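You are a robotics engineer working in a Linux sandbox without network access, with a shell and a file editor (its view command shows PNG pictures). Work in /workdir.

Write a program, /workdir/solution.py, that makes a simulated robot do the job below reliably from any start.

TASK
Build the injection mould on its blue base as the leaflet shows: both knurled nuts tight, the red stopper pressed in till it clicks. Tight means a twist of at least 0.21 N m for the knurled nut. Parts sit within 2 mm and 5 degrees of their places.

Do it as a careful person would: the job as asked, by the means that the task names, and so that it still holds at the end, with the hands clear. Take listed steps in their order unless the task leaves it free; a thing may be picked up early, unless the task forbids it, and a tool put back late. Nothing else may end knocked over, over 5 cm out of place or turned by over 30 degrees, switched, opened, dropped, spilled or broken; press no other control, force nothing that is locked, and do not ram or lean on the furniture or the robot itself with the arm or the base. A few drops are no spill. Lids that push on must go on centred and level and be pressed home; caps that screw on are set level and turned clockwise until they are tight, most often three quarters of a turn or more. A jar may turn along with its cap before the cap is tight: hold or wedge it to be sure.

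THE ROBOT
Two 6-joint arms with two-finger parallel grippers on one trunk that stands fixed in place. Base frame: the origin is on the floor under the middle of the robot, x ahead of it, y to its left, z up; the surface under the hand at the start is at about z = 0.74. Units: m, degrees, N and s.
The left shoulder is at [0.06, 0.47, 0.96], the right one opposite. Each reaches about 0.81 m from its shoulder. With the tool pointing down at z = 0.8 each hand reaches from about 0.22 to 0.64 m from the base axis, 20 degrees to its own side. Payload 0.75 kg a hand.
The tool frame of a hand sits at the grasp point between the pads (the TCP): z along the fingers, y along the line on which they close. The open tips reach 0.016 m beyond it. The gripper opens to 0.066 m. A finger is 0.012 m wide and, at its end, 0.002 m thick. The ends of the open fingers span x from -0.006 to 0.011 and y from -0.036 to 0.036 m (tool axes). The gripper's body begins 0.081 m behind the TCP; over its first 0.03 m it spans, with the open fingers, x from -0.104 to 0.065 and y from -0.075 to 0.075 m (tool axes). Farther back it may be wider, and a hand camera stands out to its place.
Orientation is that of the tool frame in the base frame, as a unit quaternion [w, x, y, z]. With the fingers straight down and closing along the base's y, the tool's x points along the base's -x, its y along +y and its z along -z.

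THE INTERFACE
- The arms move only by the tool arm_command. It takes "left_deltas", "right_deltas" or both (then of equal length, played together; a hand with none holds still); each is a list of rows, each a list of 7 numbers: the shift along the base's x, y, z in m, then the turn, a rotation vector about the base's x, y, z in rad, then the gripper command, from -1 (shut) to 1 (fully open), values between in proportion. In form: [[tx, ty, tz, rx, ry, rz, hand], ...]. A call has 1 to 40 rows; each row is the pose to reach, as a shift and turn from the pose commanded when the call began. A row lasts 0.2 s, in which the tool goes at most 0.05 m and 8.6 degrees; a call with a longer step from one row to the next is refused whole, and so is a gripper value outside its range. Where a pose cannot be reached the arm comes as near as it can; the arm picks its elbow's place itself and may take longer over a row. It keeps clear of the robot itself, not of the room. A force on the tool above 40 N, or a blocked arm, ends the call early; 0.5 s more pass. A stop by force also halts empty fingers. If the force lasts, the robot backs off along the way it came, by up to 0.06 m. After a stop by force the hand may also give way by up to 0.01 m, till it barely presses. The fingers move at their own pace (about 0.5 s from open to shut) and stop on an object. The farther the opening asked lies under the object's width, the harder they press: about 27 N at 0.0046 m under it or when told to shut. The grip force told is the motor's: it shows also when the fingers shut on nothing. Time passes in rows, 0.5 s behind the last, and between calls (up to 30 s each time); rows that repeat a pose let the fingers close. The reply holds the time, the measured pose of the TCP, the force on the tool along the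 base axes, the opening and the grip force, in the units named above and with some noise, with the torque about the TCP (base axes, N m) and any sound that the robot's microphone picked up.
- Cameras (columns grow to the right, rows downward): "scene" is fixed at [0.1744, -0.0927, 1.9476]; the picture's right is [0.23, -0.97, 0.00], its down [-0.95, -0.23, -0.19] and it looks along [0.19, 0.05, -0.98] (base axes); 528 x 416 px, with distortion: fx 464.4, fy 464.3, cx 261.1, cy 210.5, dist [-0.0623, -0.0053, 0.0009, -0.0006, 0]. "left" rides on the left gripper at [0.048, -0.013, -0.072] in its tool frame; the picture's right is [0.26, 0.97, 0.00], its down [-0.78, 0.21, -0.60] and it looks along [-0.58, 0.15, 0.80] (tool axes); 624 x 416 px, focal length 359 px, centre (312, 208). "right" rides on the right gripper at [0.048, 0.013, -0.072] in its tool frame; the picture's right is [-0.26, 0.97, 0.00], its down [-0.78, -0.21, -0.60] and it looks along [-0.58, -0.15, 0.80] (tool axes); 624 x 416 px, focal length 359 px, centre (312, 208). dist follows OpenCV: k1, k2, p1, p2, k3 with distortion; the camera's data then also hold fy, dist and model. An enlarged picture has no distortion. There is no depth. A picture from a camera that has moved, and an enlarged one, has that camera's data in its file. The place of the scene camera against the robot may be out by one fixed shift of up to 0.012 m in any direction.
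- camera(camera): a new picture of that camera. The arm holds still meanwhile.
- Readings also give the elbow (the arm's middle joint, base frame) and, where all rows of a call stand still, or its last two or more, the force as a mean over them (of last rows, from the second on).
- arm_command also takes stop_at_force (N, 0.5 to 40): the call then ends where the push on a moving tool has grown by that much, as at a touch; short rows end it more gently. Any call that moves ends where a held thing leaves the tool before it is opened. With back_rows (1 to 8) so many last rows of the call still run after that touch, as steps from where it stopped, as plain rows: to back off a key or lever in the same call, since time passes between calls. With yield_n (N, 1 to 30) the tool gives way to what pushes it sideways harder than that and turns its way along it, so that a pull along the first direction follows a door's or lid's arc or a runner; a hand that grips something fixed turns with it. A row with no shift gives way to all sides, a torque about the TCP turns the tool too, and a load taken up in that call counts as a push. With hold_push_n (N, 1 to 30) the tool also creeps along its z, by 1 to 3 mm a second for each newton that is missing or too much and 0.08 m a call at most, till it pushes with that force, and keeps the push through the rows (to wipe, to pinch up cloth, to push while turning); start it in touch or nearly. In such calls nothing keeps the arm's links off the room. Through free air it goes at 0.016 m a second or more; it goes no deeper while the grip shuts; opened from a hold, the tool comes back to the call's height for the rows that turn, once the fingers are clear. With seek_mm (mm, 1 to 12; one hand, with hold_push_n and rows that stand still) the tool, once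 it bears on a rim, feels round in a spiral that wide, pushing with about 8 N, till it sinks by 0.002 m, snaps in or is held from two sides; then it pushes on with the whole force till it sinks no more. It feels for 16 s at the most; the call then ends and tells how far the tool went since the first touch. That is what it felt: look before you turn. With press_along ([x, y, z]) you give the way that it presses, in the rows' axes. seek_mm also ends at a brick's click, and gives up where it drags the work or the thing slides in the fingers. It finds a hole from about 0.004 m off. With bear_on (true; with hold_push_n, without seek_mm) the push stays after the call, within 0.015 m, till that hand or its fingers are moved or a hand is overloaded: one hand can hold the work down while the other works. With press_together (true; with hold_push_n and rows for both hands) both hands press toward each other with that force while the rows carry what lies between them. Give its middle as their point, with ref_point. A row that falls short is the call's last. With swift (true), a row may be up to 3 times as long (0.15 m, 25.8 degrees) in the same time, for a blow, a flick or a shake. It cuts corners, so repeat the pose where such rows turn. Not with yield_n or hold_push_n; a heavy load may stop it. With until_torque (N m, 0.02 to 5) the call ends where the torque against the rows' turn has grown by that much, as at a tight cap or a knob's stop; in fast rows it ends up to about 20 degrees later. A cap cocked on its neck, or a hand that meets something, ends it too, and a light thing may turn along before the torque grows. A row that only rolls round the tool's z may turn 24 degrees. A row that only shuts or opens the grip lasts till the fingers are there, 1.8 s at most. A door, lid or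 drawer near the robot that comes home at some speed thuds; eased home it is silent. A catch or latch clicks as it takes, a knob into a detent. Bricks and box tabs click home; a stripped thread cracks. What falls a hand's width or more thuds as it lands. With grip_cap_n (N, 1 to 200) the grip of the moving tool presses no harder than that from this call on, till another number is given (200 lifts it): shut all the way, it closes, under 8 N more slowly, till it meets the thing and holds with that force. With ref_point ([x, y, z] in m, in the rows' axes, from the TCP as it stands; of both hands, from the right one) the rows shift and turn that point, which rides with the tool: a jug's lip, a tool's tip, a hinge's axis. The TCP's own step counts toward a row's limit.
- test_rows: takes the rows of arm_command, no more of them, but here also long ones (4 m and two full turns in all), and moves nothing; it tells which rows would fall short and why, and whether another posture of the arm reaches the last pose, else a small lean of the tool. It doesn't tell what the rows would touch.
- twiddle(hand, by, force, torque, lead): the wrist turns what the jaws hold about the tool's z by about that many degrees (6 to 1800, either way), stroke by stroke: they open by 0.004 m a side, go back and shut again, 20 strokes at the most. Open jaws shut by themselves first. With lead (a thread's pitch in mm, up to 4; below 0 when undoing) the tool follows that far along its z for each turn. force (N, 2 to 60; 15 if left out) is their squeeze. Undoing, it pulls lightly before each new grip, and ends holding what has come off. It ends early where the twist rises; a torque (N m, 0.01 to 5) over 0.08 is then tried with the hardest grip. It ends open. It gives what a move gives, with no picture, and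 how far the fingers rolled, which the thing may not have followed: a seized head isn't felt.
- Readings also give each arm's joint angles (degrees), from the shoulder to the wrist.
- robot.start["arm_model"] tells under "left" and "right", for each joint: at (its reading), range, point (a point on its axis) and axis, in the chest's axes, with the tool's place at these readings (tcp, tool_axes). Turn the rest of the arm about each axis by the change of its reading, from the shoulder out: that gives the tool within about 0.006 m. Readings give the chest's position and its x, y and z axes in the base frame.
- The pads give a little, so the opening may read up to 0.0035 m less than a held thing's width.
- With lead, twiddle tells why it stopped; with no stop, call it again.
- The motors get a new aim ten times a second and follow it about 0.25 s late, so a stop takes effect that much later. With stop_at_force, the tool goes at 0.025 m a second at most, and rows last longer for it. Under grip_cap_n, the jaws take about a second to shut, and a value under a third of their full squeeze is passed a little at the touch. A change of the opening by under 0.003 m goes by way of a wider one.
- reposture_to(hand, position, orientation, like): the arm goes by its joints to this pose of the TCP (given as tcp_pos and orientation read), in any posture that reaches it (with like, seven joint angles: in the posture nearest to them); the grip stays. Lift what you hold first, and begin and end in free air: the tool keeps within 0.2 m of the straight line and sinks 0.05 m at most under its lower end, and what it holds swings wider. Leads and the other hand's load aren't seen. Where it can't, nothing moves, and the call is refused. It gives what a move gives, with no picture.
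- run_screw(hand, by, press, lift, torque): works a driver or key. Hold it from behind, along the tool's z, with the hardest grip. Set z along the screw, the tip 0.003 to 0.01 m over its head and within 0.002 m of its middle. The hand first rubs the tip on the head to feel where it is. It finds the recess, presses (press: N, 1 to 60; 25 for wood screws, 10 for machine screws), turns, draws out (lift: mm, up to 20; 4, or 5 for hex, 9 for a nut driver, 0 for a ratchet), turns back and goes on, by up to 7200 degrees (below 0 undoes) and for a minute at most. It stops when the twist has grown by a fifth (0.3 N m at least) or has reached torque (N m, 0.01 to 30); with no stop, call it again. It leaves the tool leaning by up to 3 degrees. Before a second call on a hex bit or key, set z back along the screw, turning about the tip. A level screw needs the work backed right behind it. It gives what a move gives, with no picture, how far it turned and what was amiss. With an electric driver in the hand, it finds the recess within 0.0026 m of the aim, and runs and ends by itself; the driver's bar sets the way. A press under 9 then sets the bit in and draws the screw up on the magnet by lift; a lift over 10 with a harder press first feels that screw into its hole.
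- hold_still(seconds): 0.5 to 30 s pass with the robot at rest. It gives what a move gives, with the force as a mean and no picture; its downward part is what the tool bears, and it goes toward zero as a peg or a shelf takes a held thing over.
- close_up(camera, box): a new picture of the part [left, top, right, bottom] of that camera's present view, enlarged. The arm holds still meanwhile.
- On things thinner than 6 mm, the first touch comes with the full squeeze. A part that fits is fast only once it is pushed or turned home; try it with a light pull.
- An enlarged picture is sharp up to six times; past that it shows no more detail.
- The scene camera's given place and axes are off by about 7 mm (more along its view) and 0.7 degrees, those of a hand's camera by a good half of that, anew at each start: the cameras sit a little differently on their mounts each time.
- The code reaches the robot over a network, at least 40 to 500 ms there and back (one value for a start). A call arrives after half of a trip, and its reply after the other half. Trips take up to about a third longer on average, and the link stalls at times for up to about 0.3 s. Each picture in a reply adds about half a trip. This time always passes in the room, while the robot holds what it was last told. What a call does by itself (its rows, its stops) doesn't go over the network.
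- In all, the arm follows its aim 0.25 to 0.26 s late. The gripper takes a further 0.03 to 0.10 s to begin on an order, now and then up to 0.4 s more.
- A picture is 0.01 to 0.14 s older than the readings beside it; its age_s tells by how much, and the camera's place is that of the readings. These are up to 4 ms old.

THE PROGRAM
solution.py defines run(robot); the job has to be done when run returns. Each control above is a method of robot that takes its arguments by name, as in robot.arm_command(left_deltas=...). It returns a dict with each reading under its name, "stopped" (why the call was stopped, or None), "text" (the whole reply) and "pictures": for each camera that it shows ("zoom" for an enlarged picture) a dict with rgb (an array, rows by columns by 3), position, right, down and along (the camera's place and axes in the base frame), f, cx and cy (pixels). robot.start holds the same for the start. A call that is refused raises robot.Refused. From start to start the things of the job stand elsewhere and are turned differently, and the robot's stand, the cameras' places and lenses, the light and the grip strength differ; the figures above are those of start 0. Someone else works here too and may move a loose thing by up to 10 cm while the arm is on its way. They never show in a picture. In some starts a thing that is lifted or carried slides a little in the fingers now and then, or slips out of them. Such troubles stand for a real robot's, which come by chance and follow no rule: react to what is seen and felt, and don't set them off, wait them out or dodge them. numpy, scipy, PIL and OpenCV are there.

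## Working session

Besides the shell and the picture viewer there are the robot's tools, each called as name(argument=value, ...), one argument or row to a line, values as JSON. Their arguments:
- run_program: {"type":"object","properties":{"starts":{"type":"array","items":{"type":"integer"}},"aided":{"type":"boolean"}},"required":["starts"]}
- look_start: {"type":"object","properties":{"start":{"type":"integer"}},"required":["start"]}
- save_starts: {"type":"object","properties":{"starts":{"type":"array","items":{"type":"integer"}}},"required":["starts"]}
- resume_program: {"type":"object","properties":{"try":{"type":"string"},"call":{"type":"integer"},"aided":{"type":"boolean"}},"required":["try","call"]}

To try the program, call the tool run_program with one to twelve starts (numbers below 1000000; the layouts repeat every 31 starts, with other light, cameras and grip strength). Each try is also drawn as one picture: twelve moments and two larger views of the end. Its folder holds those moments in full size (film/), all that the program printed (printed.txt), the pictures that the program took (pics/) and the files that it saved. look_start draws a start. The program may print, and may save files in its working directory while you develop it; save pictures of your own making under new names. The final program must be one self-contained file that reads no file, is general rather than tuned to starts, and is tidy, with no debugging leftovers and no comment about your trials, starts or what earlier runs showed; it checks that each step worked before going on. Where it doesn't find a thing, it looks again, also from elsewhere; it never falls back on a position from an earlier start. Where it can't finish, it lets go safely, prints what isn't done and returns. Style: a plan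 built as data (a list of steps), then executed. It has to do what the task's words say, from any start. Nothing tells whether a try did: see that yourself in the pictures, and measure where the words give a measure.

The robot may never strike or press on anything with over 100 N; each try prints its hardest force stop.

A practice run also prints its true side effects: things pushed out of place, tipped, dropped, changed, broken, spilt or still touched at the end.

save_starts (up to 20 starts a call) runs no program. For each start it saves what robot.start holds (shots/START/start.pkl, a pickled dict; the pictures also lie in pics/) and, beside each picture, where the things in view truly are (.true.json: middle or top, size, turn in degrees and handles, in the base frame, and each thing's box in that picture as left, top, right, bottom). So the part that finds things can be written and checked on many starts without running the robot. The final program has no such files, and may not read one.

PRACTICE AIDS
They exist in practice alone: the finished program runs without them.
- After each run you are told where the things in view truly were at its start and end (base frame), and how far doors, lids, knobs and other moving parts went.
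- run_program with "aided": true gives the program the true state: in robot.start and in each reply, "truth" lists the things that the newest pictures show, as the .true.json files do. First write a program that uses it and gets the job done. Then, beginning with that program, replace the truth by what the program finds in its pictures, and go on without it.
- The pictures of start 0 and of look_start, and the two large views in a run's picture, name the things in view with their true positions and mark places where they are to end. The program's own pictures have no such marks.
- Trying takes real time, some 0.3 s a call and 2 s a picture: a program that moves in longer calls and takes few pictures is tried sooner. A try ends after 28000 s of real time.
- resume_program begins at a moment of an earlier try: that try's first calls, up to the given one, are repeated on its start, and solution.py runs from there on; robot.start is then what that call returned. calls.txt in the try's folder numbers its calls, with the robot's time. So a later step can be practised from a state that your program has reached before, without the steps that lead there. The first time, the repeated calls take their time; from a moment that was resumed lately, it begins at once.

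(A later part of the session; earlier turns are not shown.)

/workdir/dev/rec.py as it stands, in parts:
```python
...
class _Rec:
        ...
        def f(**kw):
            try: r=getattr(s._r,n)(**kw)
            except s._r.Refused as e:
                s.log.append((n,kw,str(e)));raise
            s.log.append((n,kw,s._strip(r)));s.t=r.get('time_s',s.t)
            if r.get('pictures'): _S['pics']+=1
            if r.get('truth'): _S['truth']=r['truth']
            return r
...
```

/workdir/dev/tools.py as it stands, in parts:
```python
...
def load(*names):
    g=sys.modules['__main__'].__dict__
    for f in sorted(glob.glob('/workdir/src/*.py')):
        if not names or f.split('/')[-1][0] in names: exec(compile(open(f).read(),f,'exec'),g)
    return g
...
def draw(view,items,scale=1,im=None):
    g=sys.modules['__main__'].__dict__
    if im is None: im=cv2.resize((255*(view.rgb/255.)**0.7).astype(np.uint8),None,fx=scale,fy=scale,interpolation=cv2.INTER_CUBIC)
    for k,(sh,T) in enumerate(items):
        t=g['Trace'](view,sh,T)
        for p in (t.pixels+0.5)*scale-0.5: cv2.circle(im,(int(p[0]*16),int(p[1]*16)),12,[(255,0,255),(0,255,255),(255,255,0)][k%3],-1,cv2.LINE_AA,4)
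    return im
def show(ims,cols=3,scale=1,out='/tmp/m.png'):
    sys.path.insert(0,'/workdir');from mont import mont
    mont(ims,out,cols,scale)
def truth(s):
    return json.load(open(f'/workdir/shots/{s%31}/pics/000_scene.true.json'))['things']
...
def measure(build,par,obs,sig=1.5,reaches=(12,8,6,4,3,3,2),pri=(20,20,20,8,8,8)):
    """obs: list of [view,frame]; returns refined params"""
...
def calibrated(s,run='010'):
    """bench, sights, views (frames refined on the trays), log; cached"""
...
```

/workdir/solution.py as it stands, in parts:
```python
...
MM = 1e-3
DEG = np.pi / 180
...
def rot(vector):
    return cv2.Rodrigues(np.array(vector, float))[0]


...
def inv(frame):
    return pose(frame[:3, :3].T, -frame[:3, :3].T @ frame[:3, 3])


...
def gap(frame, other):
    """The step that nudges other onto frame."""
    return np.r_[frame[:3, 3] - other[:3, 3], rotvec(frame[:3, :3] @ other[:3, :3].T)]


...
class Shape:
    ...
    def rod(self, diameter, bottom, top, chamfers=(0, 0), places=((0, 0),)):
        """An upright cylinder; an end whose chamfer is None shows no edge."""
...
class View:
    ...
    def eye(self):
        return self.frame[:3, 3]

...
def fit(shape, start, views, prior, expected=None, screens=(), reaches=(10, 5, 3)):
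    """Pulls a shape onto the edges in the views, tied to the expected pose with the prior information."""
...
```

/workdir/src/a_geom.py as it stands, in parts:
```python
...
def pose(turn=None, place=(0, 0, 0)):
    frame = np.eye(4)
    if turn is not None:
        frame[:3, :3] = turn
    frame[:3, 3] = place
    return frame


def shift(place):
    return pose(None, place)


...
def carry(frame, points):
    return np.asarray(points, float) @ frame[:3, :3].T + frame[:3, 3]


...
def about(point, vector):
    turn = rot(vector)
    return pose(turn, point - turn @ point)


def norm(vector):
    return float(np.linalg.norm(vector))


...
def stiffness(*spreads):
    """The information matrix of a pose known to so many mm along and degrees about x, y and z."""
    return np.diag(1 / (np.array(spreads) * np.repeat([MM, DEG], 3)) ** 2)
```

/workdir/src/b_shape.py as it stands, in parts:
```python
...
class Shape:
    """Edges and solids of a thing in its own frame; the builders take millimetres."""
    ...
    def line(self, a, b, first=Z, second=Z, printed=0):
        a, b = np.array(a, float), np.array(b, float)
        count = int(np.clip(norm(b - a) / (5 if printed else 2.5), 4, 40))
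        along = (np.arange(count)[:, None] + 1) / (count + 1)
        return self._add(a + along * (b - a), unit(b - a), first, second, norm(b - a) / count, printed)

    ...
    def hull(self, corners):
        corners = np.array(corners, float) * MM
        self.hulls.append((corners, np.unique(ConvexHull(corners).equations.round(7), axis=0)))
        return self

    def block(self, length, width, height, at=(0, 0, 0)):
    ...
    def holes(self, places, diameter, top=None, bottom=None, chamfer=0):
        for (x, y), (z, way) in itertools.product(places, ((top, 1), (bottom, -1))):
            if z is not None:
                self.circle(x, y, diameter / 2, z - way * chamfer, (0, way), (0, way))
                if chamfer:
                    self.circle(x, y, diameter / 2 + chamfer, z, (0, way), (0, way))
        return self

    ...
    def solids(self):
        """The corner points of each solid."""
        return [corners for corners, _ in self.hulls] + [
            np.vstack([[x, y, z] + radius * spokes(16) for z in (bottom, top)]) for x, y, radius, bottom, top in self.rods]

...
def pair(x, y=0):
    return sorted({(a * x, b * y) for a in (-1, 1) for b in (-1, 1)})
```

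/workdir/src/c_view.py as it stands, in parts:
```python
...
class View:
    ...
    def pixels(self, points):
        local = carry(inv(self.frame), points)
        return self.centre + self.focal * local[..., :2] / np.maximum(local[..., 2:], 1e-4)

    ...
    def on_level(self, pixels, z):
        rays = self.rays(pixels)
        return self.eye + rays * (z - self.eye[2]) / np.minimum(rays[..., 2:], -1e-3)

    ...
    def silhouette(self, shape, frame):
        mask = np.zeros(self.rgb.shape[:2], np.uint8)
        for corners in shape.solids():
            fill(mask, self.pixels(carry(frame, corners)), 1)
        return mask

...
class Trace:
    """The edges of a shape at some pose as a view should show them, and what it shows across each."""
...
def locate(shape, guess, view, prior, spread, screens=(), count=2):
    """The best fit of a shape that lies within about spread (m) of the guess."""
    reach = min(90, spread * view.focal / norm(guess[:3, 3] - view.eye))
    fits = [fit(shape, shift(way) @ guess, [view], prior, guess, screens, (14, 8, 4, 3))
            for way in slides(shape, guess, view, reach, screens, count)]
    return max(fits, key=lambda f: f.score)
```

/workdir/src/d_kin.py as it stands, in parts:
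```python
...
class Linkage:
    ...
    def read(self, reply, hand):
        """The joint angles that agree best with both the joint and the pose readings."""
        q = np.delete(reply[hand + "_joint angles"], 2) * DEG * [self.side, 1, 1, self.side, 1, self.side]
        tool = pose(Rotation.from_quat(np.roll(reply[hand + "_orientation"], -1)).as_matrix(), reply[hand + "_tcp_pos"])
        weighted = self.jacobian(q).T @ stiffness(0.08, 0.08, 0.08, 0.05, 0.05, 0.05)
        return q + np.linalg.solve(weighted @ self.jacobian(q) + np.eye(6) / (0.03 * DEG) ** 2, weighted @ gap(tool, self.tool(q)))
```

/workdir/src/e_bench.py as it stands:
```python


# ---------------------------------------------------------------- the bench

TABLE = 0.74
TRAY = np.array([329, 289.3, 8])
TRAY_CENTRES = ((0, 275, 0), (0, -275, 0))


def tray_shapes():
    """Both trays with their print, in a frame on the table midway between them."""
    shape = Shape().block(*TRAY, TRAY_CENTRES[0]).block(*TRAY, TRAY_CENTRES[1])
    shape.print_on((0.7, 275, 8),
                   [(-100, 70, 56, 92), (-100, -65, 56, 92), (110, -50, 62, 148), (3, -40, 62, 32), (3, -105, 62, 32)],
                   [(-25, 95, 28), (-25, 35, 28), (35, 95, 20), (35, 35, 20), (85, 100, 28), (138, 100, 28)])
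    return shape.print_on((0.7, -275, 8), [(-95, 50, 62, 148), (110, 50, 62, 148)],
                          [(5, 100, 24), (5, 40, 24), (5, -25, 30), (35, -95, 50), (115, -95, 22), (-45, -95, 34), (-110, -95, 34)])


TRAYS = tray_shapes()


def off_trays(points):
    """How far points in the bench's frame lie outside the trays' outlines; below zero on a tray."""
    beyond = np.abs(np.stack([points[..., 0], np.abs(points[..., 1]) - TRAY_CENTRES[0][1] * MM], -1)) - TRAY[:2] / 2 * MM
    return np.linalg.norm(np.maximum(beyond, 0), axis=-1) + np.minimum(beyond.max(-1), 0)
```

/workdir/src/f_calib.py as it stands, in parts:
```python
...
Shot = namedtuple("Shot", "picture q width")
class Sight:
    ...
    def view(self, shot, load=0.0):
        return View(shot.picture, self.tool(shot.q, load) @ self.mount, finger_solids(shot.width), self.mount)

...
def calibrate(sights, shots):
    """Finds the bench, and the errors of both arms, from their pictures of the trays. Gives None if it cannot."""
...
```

View /tmp/m.png

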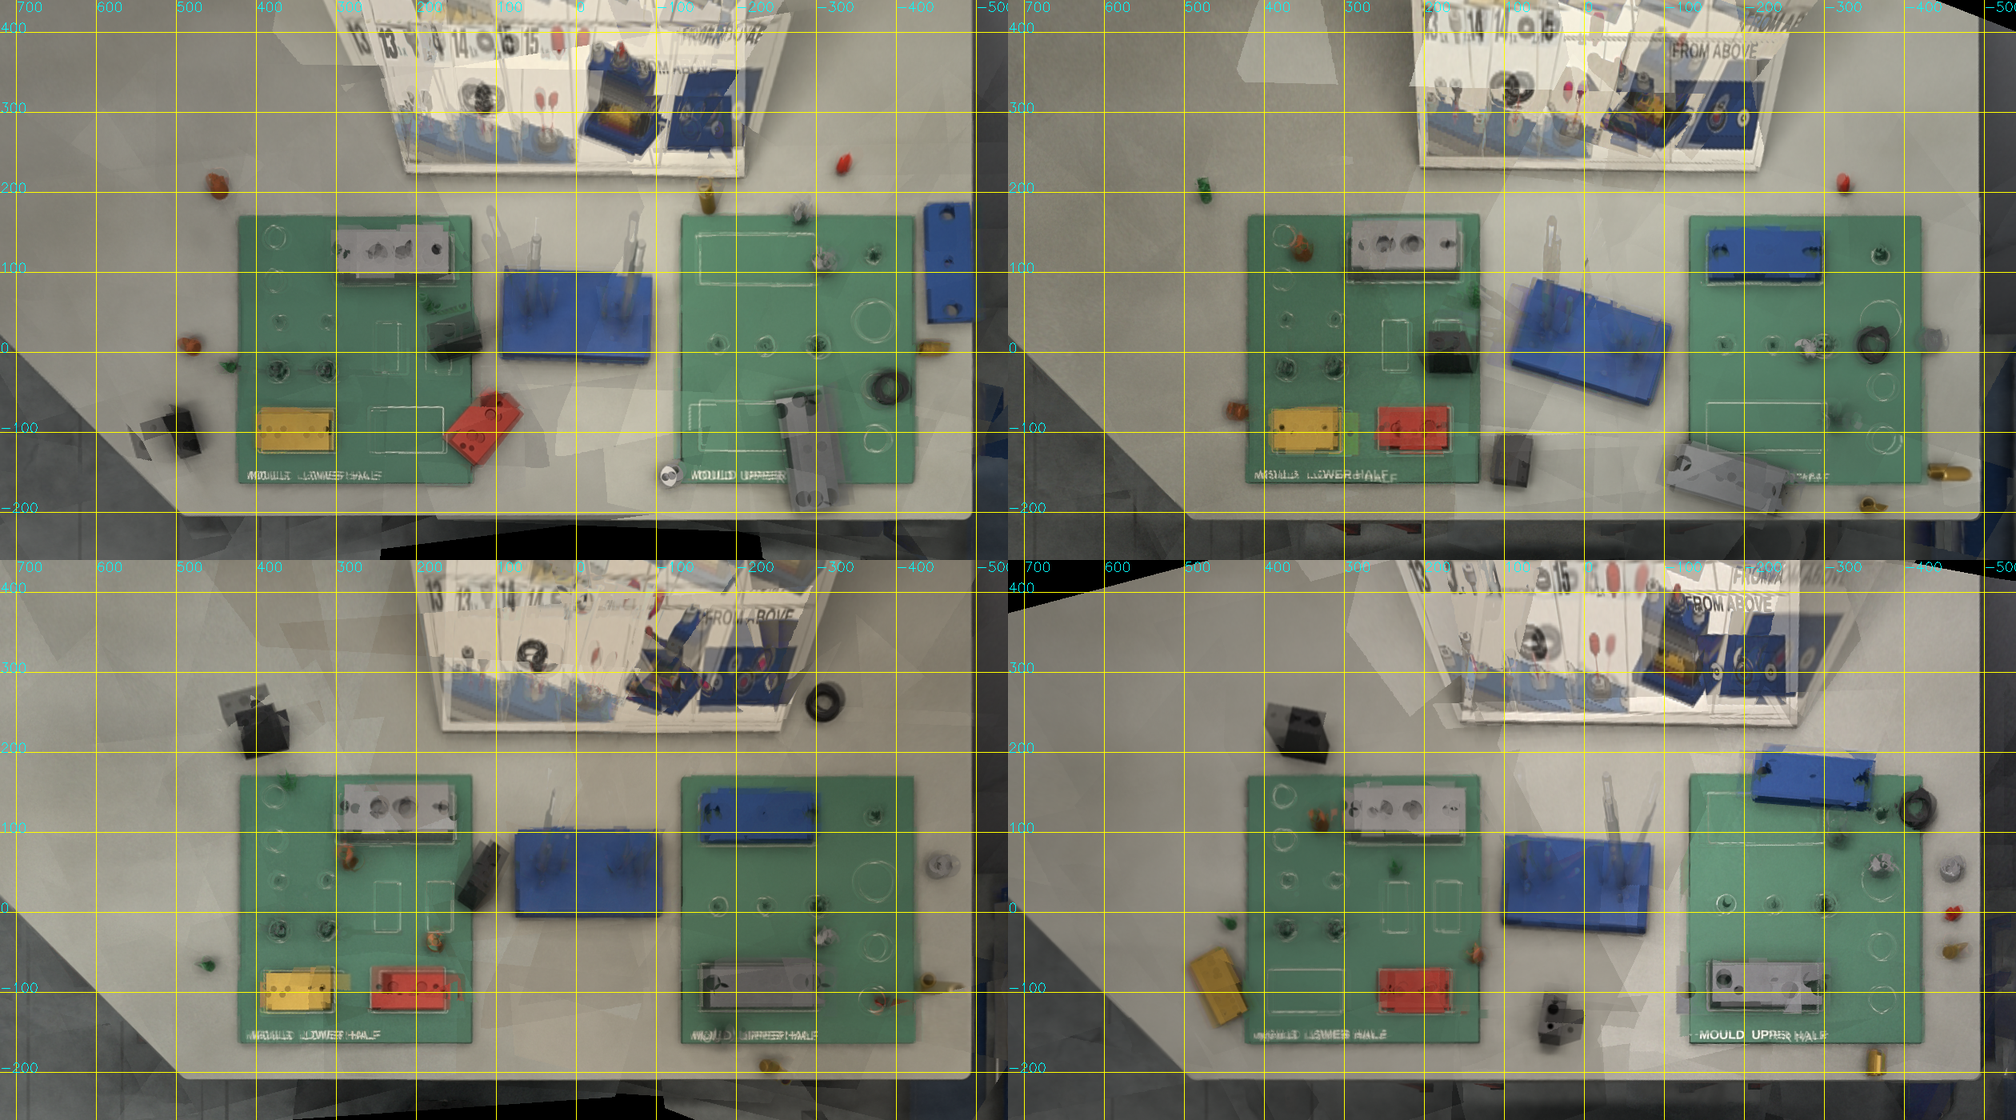

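```bash
cd /workdir && cat > /tmp/a.py <<'E'
import sys;sys.path.insert(0,'dev')
from tools import *
load();ims=[]
C=[calibrated(s) for s in (0,3,6,9,10)]
def test(places,d,h,hole,c=0):
    def b(d,h,hole=0):
        s=Shape().rod(d,8,8+h,(0,c),places)
        return s.holes(places,hole,8+h) if hole else s
    par=dict(d=d,h=h,**(dict(hole=hole) if hole else {}))
    obs=[[v,B] for B,S,V,l in C for v in V if len(Trace(v,b(**par),B).pixels)>30]
    best=max((sum(fit(b(**dict(par,h=hh)),B,[v],stiffness(.2,.2,.2,.01,.01,.01),reaches=(3,)).score for v,B in obs[:12]),hh) for hh in range(4,26,2));par['h']=best[1]
    sh=measure(b,par,obs[:14],sig=2,reaches=(3,3,2),pri=(.3,.3,.3,.01,.01,.01))
    for v,B in obs[1:8:2]:
        p=v.pixels(carry(B,np.r_[places[0],14]*MM)).astype(int).clip(25,[595,390])*6;ims.append(draw(v,[(sh,B)],6)[p[1]-150:p[1]+150,p[0]-150:p[0]+150])
test([(-24.3,370),(-24.3,310)],22,14,13)
test([(35.7,370),(35.7,310)],6,10,0,1)
test([(5.7,-175),(5.7,-235)],10,10,0,1)
test([(5.7,-300)],19,14,11)
test([(115.7,-370)],13,8,6)
def leaf(w=420,h=297,a=20,z0=0):
    up=np.array([np.sin(a*DEG),0,np.cos(a*DEG)]);n=np.cross(up,Y);s=Shape()
    for sd in(-1,1): s.line(sd*w/2*Y+z0*Z,sd*w/2*Y+h*up,n,n)
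    return s.line(-w/2*Y+z0*Z,w/2*Y+z0*Z,n,n)
for B,S,V,l in C:
    r=max(((fit(leaf(a=a),B@shift([.228,y,0]),V,stiffness(10,10,1,.1,2,2),reaches=(10,4)),a) for y in np.arange(-.08,.05,.016) for a in(10,15,20,25,30)),key=lambda f:f[0].score)
    print(r[1],r[0].score,gap(r[0].frame,B)/np.repeat([MM,DEG],3))
show(ims,4,.8)
E
python3 /tmp/a.py | grep -v calibration | cut -c1-150
```

```text
d=22.49(0.10) h=12.89(0.18) hole=14.04(0.12) scores [0.66 0.7  0.58 0.65 0.65 0.6  0.63 0.61 0.6  0.63 0.65 0.58 0.6  0.65]
d=5.92(0.13) h=10.71(0.25) scores [0.61 0.72 0.59 0.63 0.69 0.66 0.58 0.48 0.66 0.53 0.61 0.63 0.58 0.72]
d=9.89(0.11) h=8.73(0.22) scores [0.44 0.64 0.65 0.67 0.64 0.65 0.55 0.66 0.65 0.67 0.61 0.64 0.59 0.62]
d=18.89(0.14) h=11.14(0.22) hole=11.34(0.15) scores [0.67 0.79 0.79 0.67 0.69 0.63 0.77 0.63 0.67 0.57 0.51 0.69 0.64 0.6 ]
d=15.39(0.20) h=11.89(0.23) hole=5.63(0.28) scores [0.6  0.62 0.6  0.57 0.62 0.61 0.62 0.55 0.64 0.63 0.58 0.6  0.6  0.65]
25 0.6265338580818792 [219.935   3.79    2.188   0.079   2.066  -0.694]
30 0.5521273824945698 [222.532   1.024   1.841  -0.125   0.703  -2.246]
30 0.8021399478281781 [241.969  -3.178   3.476   0.04   -1.159  -1.6  ]
25 0.8027521231525252 [234.556 -12.015   2.685  -0.008   2.357  -0.035]
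25 0.8305634667707479 [232.741 -57.218   3.053  -0.032   2.796  -0.946]
```

View /tmp/m.png

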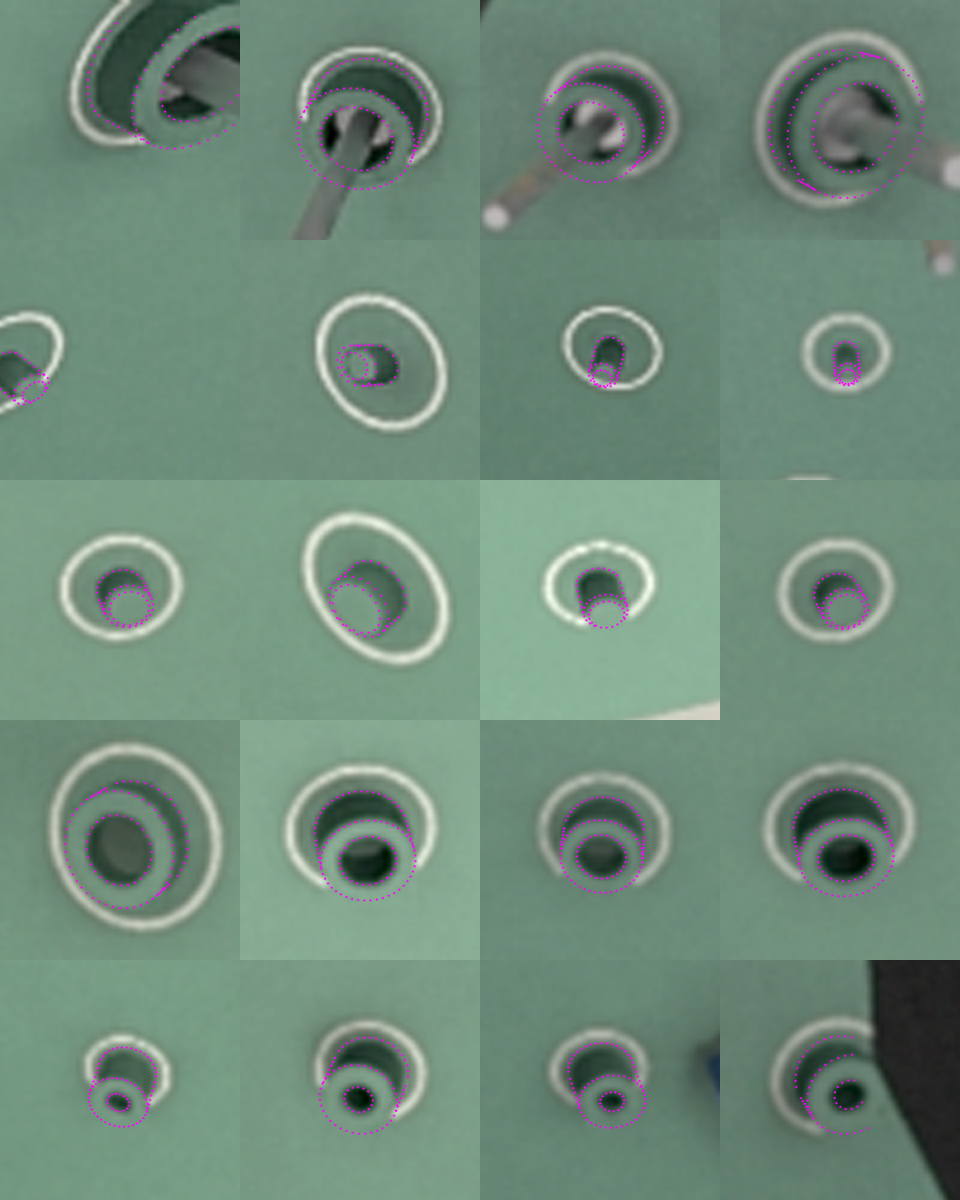

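```bash
cd /workdir
cat > /tmp/a.py <<'E'
import sys;sys.path.insert(0,'dev')
from tools import *
load();ims=[]
b,S,V,log=calibrated(0)
L=pickle.load(open('runs/006_start0/log.pkl','rb'));files=sorted(f for f in glob.glob('runs/006_start0/pics/*.png') if '/000_' not in f);W={};k=0
for l in L:
    if l[0]=='pic':
        f=files[k];k+=1;p=json.load(open(f[:-3]+'json'));p['rgb']=cv2.imread(f)[...,::-1];s=S[l[1]=='right']
        W[f.split('/')[-1][:3]]=s.view(Shot(p,s.linkage.read(last,l[1]),.0661))
    else: last=l[-1]
print(list(W))
def m(build,par,n,px,z,others=(),turn=np.eye(3),pri=(3,3,.3,.3,.3,1)):
    v=W[n];T=pose(turn,v.on_level(px,.74+z*MM))@shift(-par['h']*MM*Z if 'h' in par else -H*MM*Z)
    obs=[[W[o],locate(build(**par),T,W[o],stiffness(*pri),.003).frame] for o in (n,*others)]
    sh=measure(build,par,obs,sig=1,pri=tuple(np.array(pri)/[1,1,10,3,3,1]))
    for v,T in obs:
        p=v.pixels(carry(T,[0,0,H*MM/2])).astype(int).clip(140,[484,276])*2;ims.append(draw(v,[(sh,T)],2)[p[1]-280:p[1]+280,p[0]-280:p[0]+280]);print('  ',T[:3,3],T[:3,2])
H=18;m(lambda d,h,c,hole,hc:Shape().rod(d,0,h,(c,c)).holes([(0,0)],hole,h,0,hc),dict(d=22,h=18,c=1.3,hole=6.6,hc=1),'011',(291,208),18)
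H=14;m(lambda d,h,c,hole,hc:Shape().rod(d,0,h,(c,c)).holes([(0,0)],hole,h,0,hc),dict(d=27.5,h=14,c=1,hole=8.4,hc=.6),'024',(347,248),22,['029'])
H=19;m(lambda d,h,c,sd,sh:Shape().rod(d,sh,h,(c,c)).rod(sd,0,sh,(.8,None)),dict(d=15,h=19,c=1,sd=5,sh=7),'026',(334,263),19,['029','030'])
H=63;m(lambda d,h,c:Shape().rod(d,14,h,(None,c)),dict(d=6,h=63,c=1),'007',(289,297),71)
H=23;m(lambda d,h,hole:Shape().rod(d,1,h,(0,0)).holes([(0,0)],hole,h),dict(d=14,h=22,hole=8.5),'012',(274,207),22)
H=10;m(lambda d,c,hole,hc:Shape().rod(d,0,10,(c,c)).holes([(0,0)],hole,10,0,hc),dict(d=44,c=1,hole=24.8,hc=1),'038',(355,192),23,turn=rot([0,0,0]),pri=(3,3,3,30,30,1))
show(ims,4,.8)
E
python3 /tmp/a.py | cut -c1-200
```

```text
['002', '003', '005', '006', '007', '010', '011', '012', '014', '015', '018', '019', '023', '024', '025', '026', '028', '029', '030', '032', '033', '036', '037', '038', '040', '041', '044', '045', '04
d=21.85(0.05) h=18.10(0.17) c=1.19(0.03) hole=7.01(0.07) hc=1.02(0.04) scores [0.77]
   [0.485 0.454 0.74 ] [ 0.001 -0.     1.   ]
d=27.83(0.03) h=13.83(0.06) c=1.04(0.02) hole=8.56(0.04) hc=0.63(0.03) scores [0.61 0.61]
   [ 0.583 -0.327  0.749] [ 0.    -0.003  1.   ]
   [ 0.583 -0.326  0.748] [ 0.001 -0.005  1.   ]
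d=15.53(0.05) h=19.86(0.11) c=0.89(0.04) sd=4.99(0.17) sh=7.18(0.12) scores [0.62 0.64 0.63]
   [ 0.704 -0.351  0.74 ] [0.001 0.001 1.   ]
   [ 0.702 -0.349  0.74 ] [ 0.001 -0.     1.   ]
   [ 0.702 -0.349  0.74 ] [0.001 0.    1.   ]
d=6.04(0.06) h=63.00(0.97) c=1.07(0.06) scores [0.63]
   [0.456 0.345 0.748] [0.001 0.001 1.   ]
d=13.52(0.06) h=22.56(0.35) hole=8.50(0.07) scores [0.72]
   [0.46  0.407 0.74 ] [0.002 0.001 1.   ]
d=43.98(0.08) c=0.96(0.03) hole=24.77(0.06) hc=0.95(0.03) scores [0.84]
   [ 0.437 -0.411  0.747] [0.003 0.001 1.   ]
```

View /tmp/m.png

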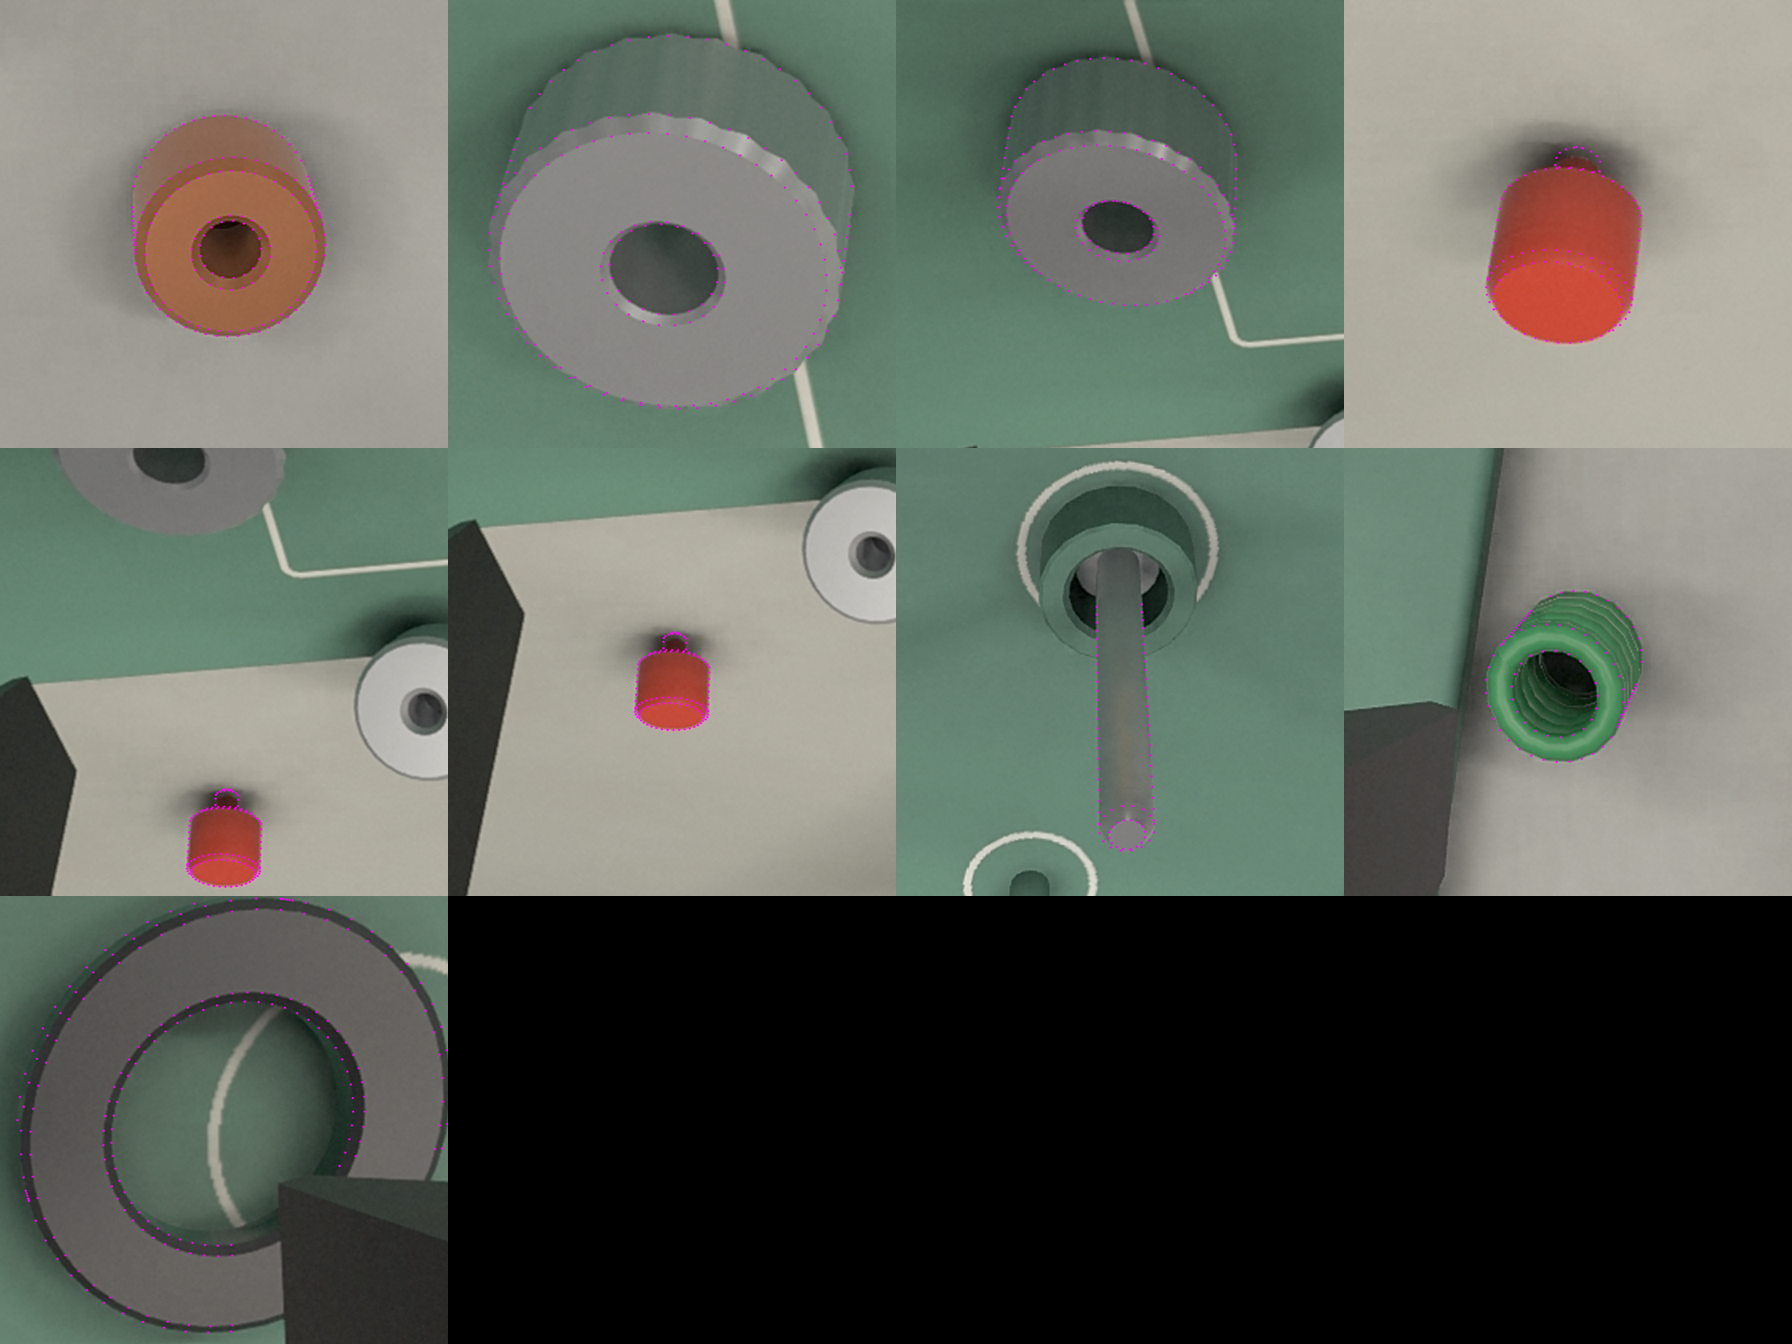

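```bash
cd /workdir && cat >> src/e_bench.py <<'E'


def on_table(points, margin=0.0):
    """Whether points in the bench's frame lie at least that far in from the table's edges."""
    x, y = points[..., 0], points[..., 1]
    return (x > margin - 0.209) & (y > margin - 0.495) & (y - x < 0.697 - 1.42 * margin) & (x < 0.45 - margin)


def holder_shapes():
    shape = Shape()
    for places, diameter, height in (([(-24.3, 370), (-24.3, 310)], 22.4, 13), ([(35.7, 370), (35.7, 310)], 6, 11),
                                     ([(5.7, -175), (5.7, -235)], 10, 9), ([(5.7, -300)], 19, 12), ([(115.7, -370)], 15, 12)):
        shape.rod(diameter, 8, 8 + height, places=places)
    return shape


def leaflet_shape():
    up, face = rot(Y * 28 * DEG) @ Z * 297, -rot(Y * 28 * DEG) @ X
    left, right = np.array([0, 210, 3]), np.array([0, -210, 3])
    shape = Shape().line(left, right, face, face).line(left, left + up, face, face).line(right, right + up, face, face)
    return shape.hull([corner + way for corner in (left, right) for way in (-3 * Z, up, up * X)])


HOLDERS, LEAFLET = holder_shapes(), leaflet_shape()
E
cat > src/e_parts.py <<'E'


# ---------------------------------------------------------------- the parts

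class Kind:
    """A kind of part. Its frame lies in the middle of its underside, with x along the mould."""

    def __init__(self, name, paint, shape, reversible=False):
        self.name, self.paint, self.shape, self.reversible = name, paint, shape, reversible
        self.round = not shape.hulls
        self.points = np.vstack([shape.edges[:, :3], *shape.solids()])
        self.size = np.ptp(self.points, axis=0)
        self.middle = Z * self.size[2] / 2
        self.spins = np.array([pose(rot(Z * angle * DEG)) for angle in range(0, 360, 15 if self.round else 180)])
        self.flip = about(self.middle, np.pi * Y)


def tube(outer, inner, height, chamfer, inner_chamfer):
    return Shape().rod(outer, 0, height, (chamfer, chamfer)).holes(MIDDLE, inner, height, 0, inner_chamfer)


MIDDLE = pair(0)
BASE = Kind("mould base", "blue", Shape().block(179.6, 99, 14.6, (0, 0, 1.4)).rod(11.8, 16, 104.5, (None, None), pair(58))
            .rod(7.6, 107, 125.7, (None, 0.9), pair(58)).rod(5.9, 16, 58, (None, 0.9), pair(34))
            .rod(5.9, 16, 25.8, (None, 0.9), pair(58, 19)))
SPACER = Kind("spacer block", "black", Shape().block(26, 56, 43).holes(MIDDLE, 13, 43, 0).holes(pair(0, 19), 7.5, 43, 0), True)
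EJECTOR = Kind("ejector plate", "red", Shape().block(86, 50, 10).holes(pair(34), 7.5, 10, 0).holes(pair(17), 13.2, 10))
PIN = Kind("ejector pin", "steel", Shape().rod(12, 0, 4, (0.6, 0)).rod(6, 4, 63, (None, 1)))
RETAINER = Kind("retainer plate", "yellow", Shape().block(86, 50, 9).holes(pair(34) + pair(17), 7, 9, 0), True)
SPRING = Kind("return spring", "green", Shape().rod(13.6, 0.7, 22.3).holes(MIDDLE, 8.5, 22.3, 0.7), True)
CORE = Kind("core plate", "steel", Shape().block(142, 56, 16).holes(pair(58), 12.8, 16, 0).holes(pair(17), 23, 16)
            .holes(pair(17), 7, None, 0))
INSERT = Kind("core insert", "orange", tube(22, 7, 18, 1.2, 1), True)
CAVITY = Kind("cavity plate", "steel", Shape().block(142, 56, 20).holes(pair(58), 18.8, 20, 0).holes(MIDDLE, 10.8, 20)
              .holes(pair(17), 23, None, 0))
BUSH = Kind("guide bush", "yellow", tube(18, 13, 31, 0.8, 0.6), True)
TOP = Kind("top plate", "blue", Shape().block(142, 56, 12).holes(pair(58), 19, 12, 0).holes(MIDDLE, 11, 12, 0), True)
NUT = Kind("knurled nut", "steel", tube(27.8, 8.6, 14, 1, 0.6), True)
SPRUE = Kind("sprue bush", "steel", Shape().rod(10, 0, 18, (1, None)).rod(24, 18, 32, (0, 1)).holes(MIDDLE, 6, 32, None, 1))
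RING = Kind("locating ring", "black", tube(44, 24.8, 10, 1, 1), True)
STOPPER = Kind("dust stopper", "red", Shape().rod(5, 0, 7.2, (0.8, None)).rod(15.6, 7.2, 20, (0.9, 0.9)))
KINDS = (BASE, CORE, CAVITY, TOP, EJECTOR, RETAINER, SPACER, RING, INSERT, BUSH, STOPPER, SPRING, NUT, SPRUE, PIN)
E
cat >> dev/tools.py <<'E'
def truths(log,b=None,s=None):
    """all true things seen in a log; centres moved into the calibrated frame when b, s are given"""
    g=sys.modules['__main__'].__dict__;D=[]
    for n,kw,r in log:
        if isinstance(r,str): continue
        for t in r.get('truth') or []:
            if not any(d['name']==t['name'] and np.linalg.norm(np.subtract(d['centre'],t['centre']))<.004 for d in D): D.append(dict(t))
    for t in truth(s) if s is not None else []:
        if not any(d['name']==t['name'] and np.linalg.norm(np.subtract(d['centre'],t['centre']))<.004 for d in D): D.append(dict(t))
    if b is not None:
        for t in D: t['c']=g['carry'](b,np.array(t['centre'])-offset(s)-[.485,-.025,.74])
    return D
def offset(s):
    p=[t['centre'] for t in truth(s) if t['name']=='ejector pin'];c=[t['centre'] for t in truth(s) if t['name']=='core plate'][0]
    y=max(q[1] for q in p)
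    if len(p)==1 and y-c[1]<0.115: y+=0.06
    return np.array([p[0][0]-0.46,y-0.345,0])
E
cat > /tmp/a.py <<'E'
import sys;sys.path.insert(0,'dev')
from tools import *
import collections
load();D=collections.defaultdict(list);K={k.name:k for k in KINDS};rng=np.random.default_rng(0)
for s in range(12):
    b,S,V,log=calibrated(s);T=truths(log,b,s)
    for v in V:
        px=np.argwhere(v.free[::6,::6]>0)[:,::-1]*6;P=carry(inv(b),v.on_level(px,.74));o=off_trays(P);m=on_table(P,.01)&(o>.01)&(P[:,0]<.21)
        tone=np.log(v.tone-15);ref=np.median(tone[px[m,1],px[m,0]],0);F=tone-ref;F=np.stack([F.mean(2),F[...,0]-F[...,1],F[...,1]-F[...,2]],-1)
        D['ref'].append(np.array([[np.exp(ref.mean()),ref[0]-ref[1],ref[1]-ref[2]]]))
        D['table'].append(F[px[m,1],px[m,0]]);m=o<-.005;D['tray'].append(F[px[m,1],px[m,0]])
        D['holder'].append(F[(v.silhouette(HOLDERS,b)&v.free)>0])
        for t in T:
            if t['tilt']: continue
            k=K[t['name']];m=cv2.erode(v.silhouette(k.shape,pose(rot(Z*t['yaw']*DEG),t['c']-k.middle)),np.ones((3,3)))&v.free
            D[k.name].append(F[m>0])
for k,a in D.items():
    a=np.vstack(a);print('%-15s'%k,*[np.percentile(a[:,i],[2,15,50,85,98]).round(2) for i in range(3)])
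E
python3 /tmp/a.py | grep -v calibration
```

```text
ref             [109.53 132.62 150.51 167.86 194.75] [-0.03 -0.01  0.02  0.03  0.05] [-0.11  0.01  0.05  0.07  0.11]
table           [-0.82 -0.29 -0.    0.07  0.18] [-0.33 -0.01 -0.    0.    0.14] [-0.5  -0.02  0.    0.01  0.25]
tray            [-1.05 -0.5  -0.37 -0.22  0.1 ] [-0.39 -0.37 -0.34 -0.12  0.2 ] [-0.34  0.05  0.11  0.14  0.55]
holder          [-1.62 -1.16 -0.64 -0.39 -0.07] [-0.51 -0.42 -0.33 -0.19 -0.03] [-0.03  0.06  0.11  0.16  0.37]
mould base      [-1.11 -0.66 -0.49 -0.33 -0.03] [-0.38 -0.32 -0.26 -0.12 -0.  ] [-0.54 -0.51 -0.44 -0.21  0.01]
retainer plate  [-1.14 -0.34 -0.16 -0.05  0.07] [0.06 0.17 0.19 0.2  0.21] [0.37 0.56 0.61 0.64 0.68]
core plate      [-1.07 -0.68 -0.03  0.09  0.24] [-0.19 -0.1  -0.    0.01  0.01] [-0.06 -0.05 -0.04  0.    0.06]
cavity plate    [-1.47 -0.56 -0.27 -0.05  0.11] [-0.23 -0.04 -0.02 -0.01  0.21] [-0.09 -0.08 -0.07 -0.03  0.37]
top plate       [-1.49 -0.77 -0.53 -0.38 -0.23] [-0.53 -0.42 -0.35 -0.23 -0.05] [-0.57 -0.54 -0.48 -0.27  0.04]
spacer block    [-2.4  -1.54 -0.98 -0.6  -0.41] [-0.32 -0.21 -0.01  0.01  0.02] [-0.09 -0.06 -0.04  0.04  0.1 ]
ejector pin     [-1.26 -0.82 -0.57 -0.4   0.11] [-0.44 -0.26 -0.15 -0.04 -0.  ] [-0.05 -0.02  0.02  0.08  0.17]
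return spring   [-1.74 -1.19 -0.9  -0.61 -0.39] [-0.89 -0.71 -0.57 -0.41 -0.16] [0.13 0.27 0.37 0.45 0.58]
core insert     [-1.68 -1.06 -0.61 -0.27  0.14] [0.05 0.29 0.47 0.52 0.72] [0.12 0.27 0.34 0.41 0.59]
guide bush      [-1.92 -1.35 -0.78 -0.44 -0.05] [-0.15  0.03  0.17  0.23  0.3 ] [0.13 0.34 0.53 0.7  0.93]
sprue bush      [-1.04 -0.65 -0.19  0.18  0.35] [-0.29 -0.16 -0.01  0.    0.03] [-0.07 -0.05 -0.04  0.05  0.39]
knurled nut     [-1.3  -0.6  -0.18  0.17  0.34] [-0.21 -0.04 -0.01  0.    0.06] [-0.07 -0.06 -0.04  0.05  0.38]
ejector plate   [-1.51 -0.68 -0.51 -0.35 -0.24] [0.28 0.73 0.81 0.88 0.94] [0.04 0.07 0.08 0.11 0.16]
locating ring   [-1.8  -1.2  -0.85 -0.58 -0.28] [-0.33 -0.23 -0.01  0.01  0.19] [-0.08 -0.06 -0.01  0.1   0.41]
```

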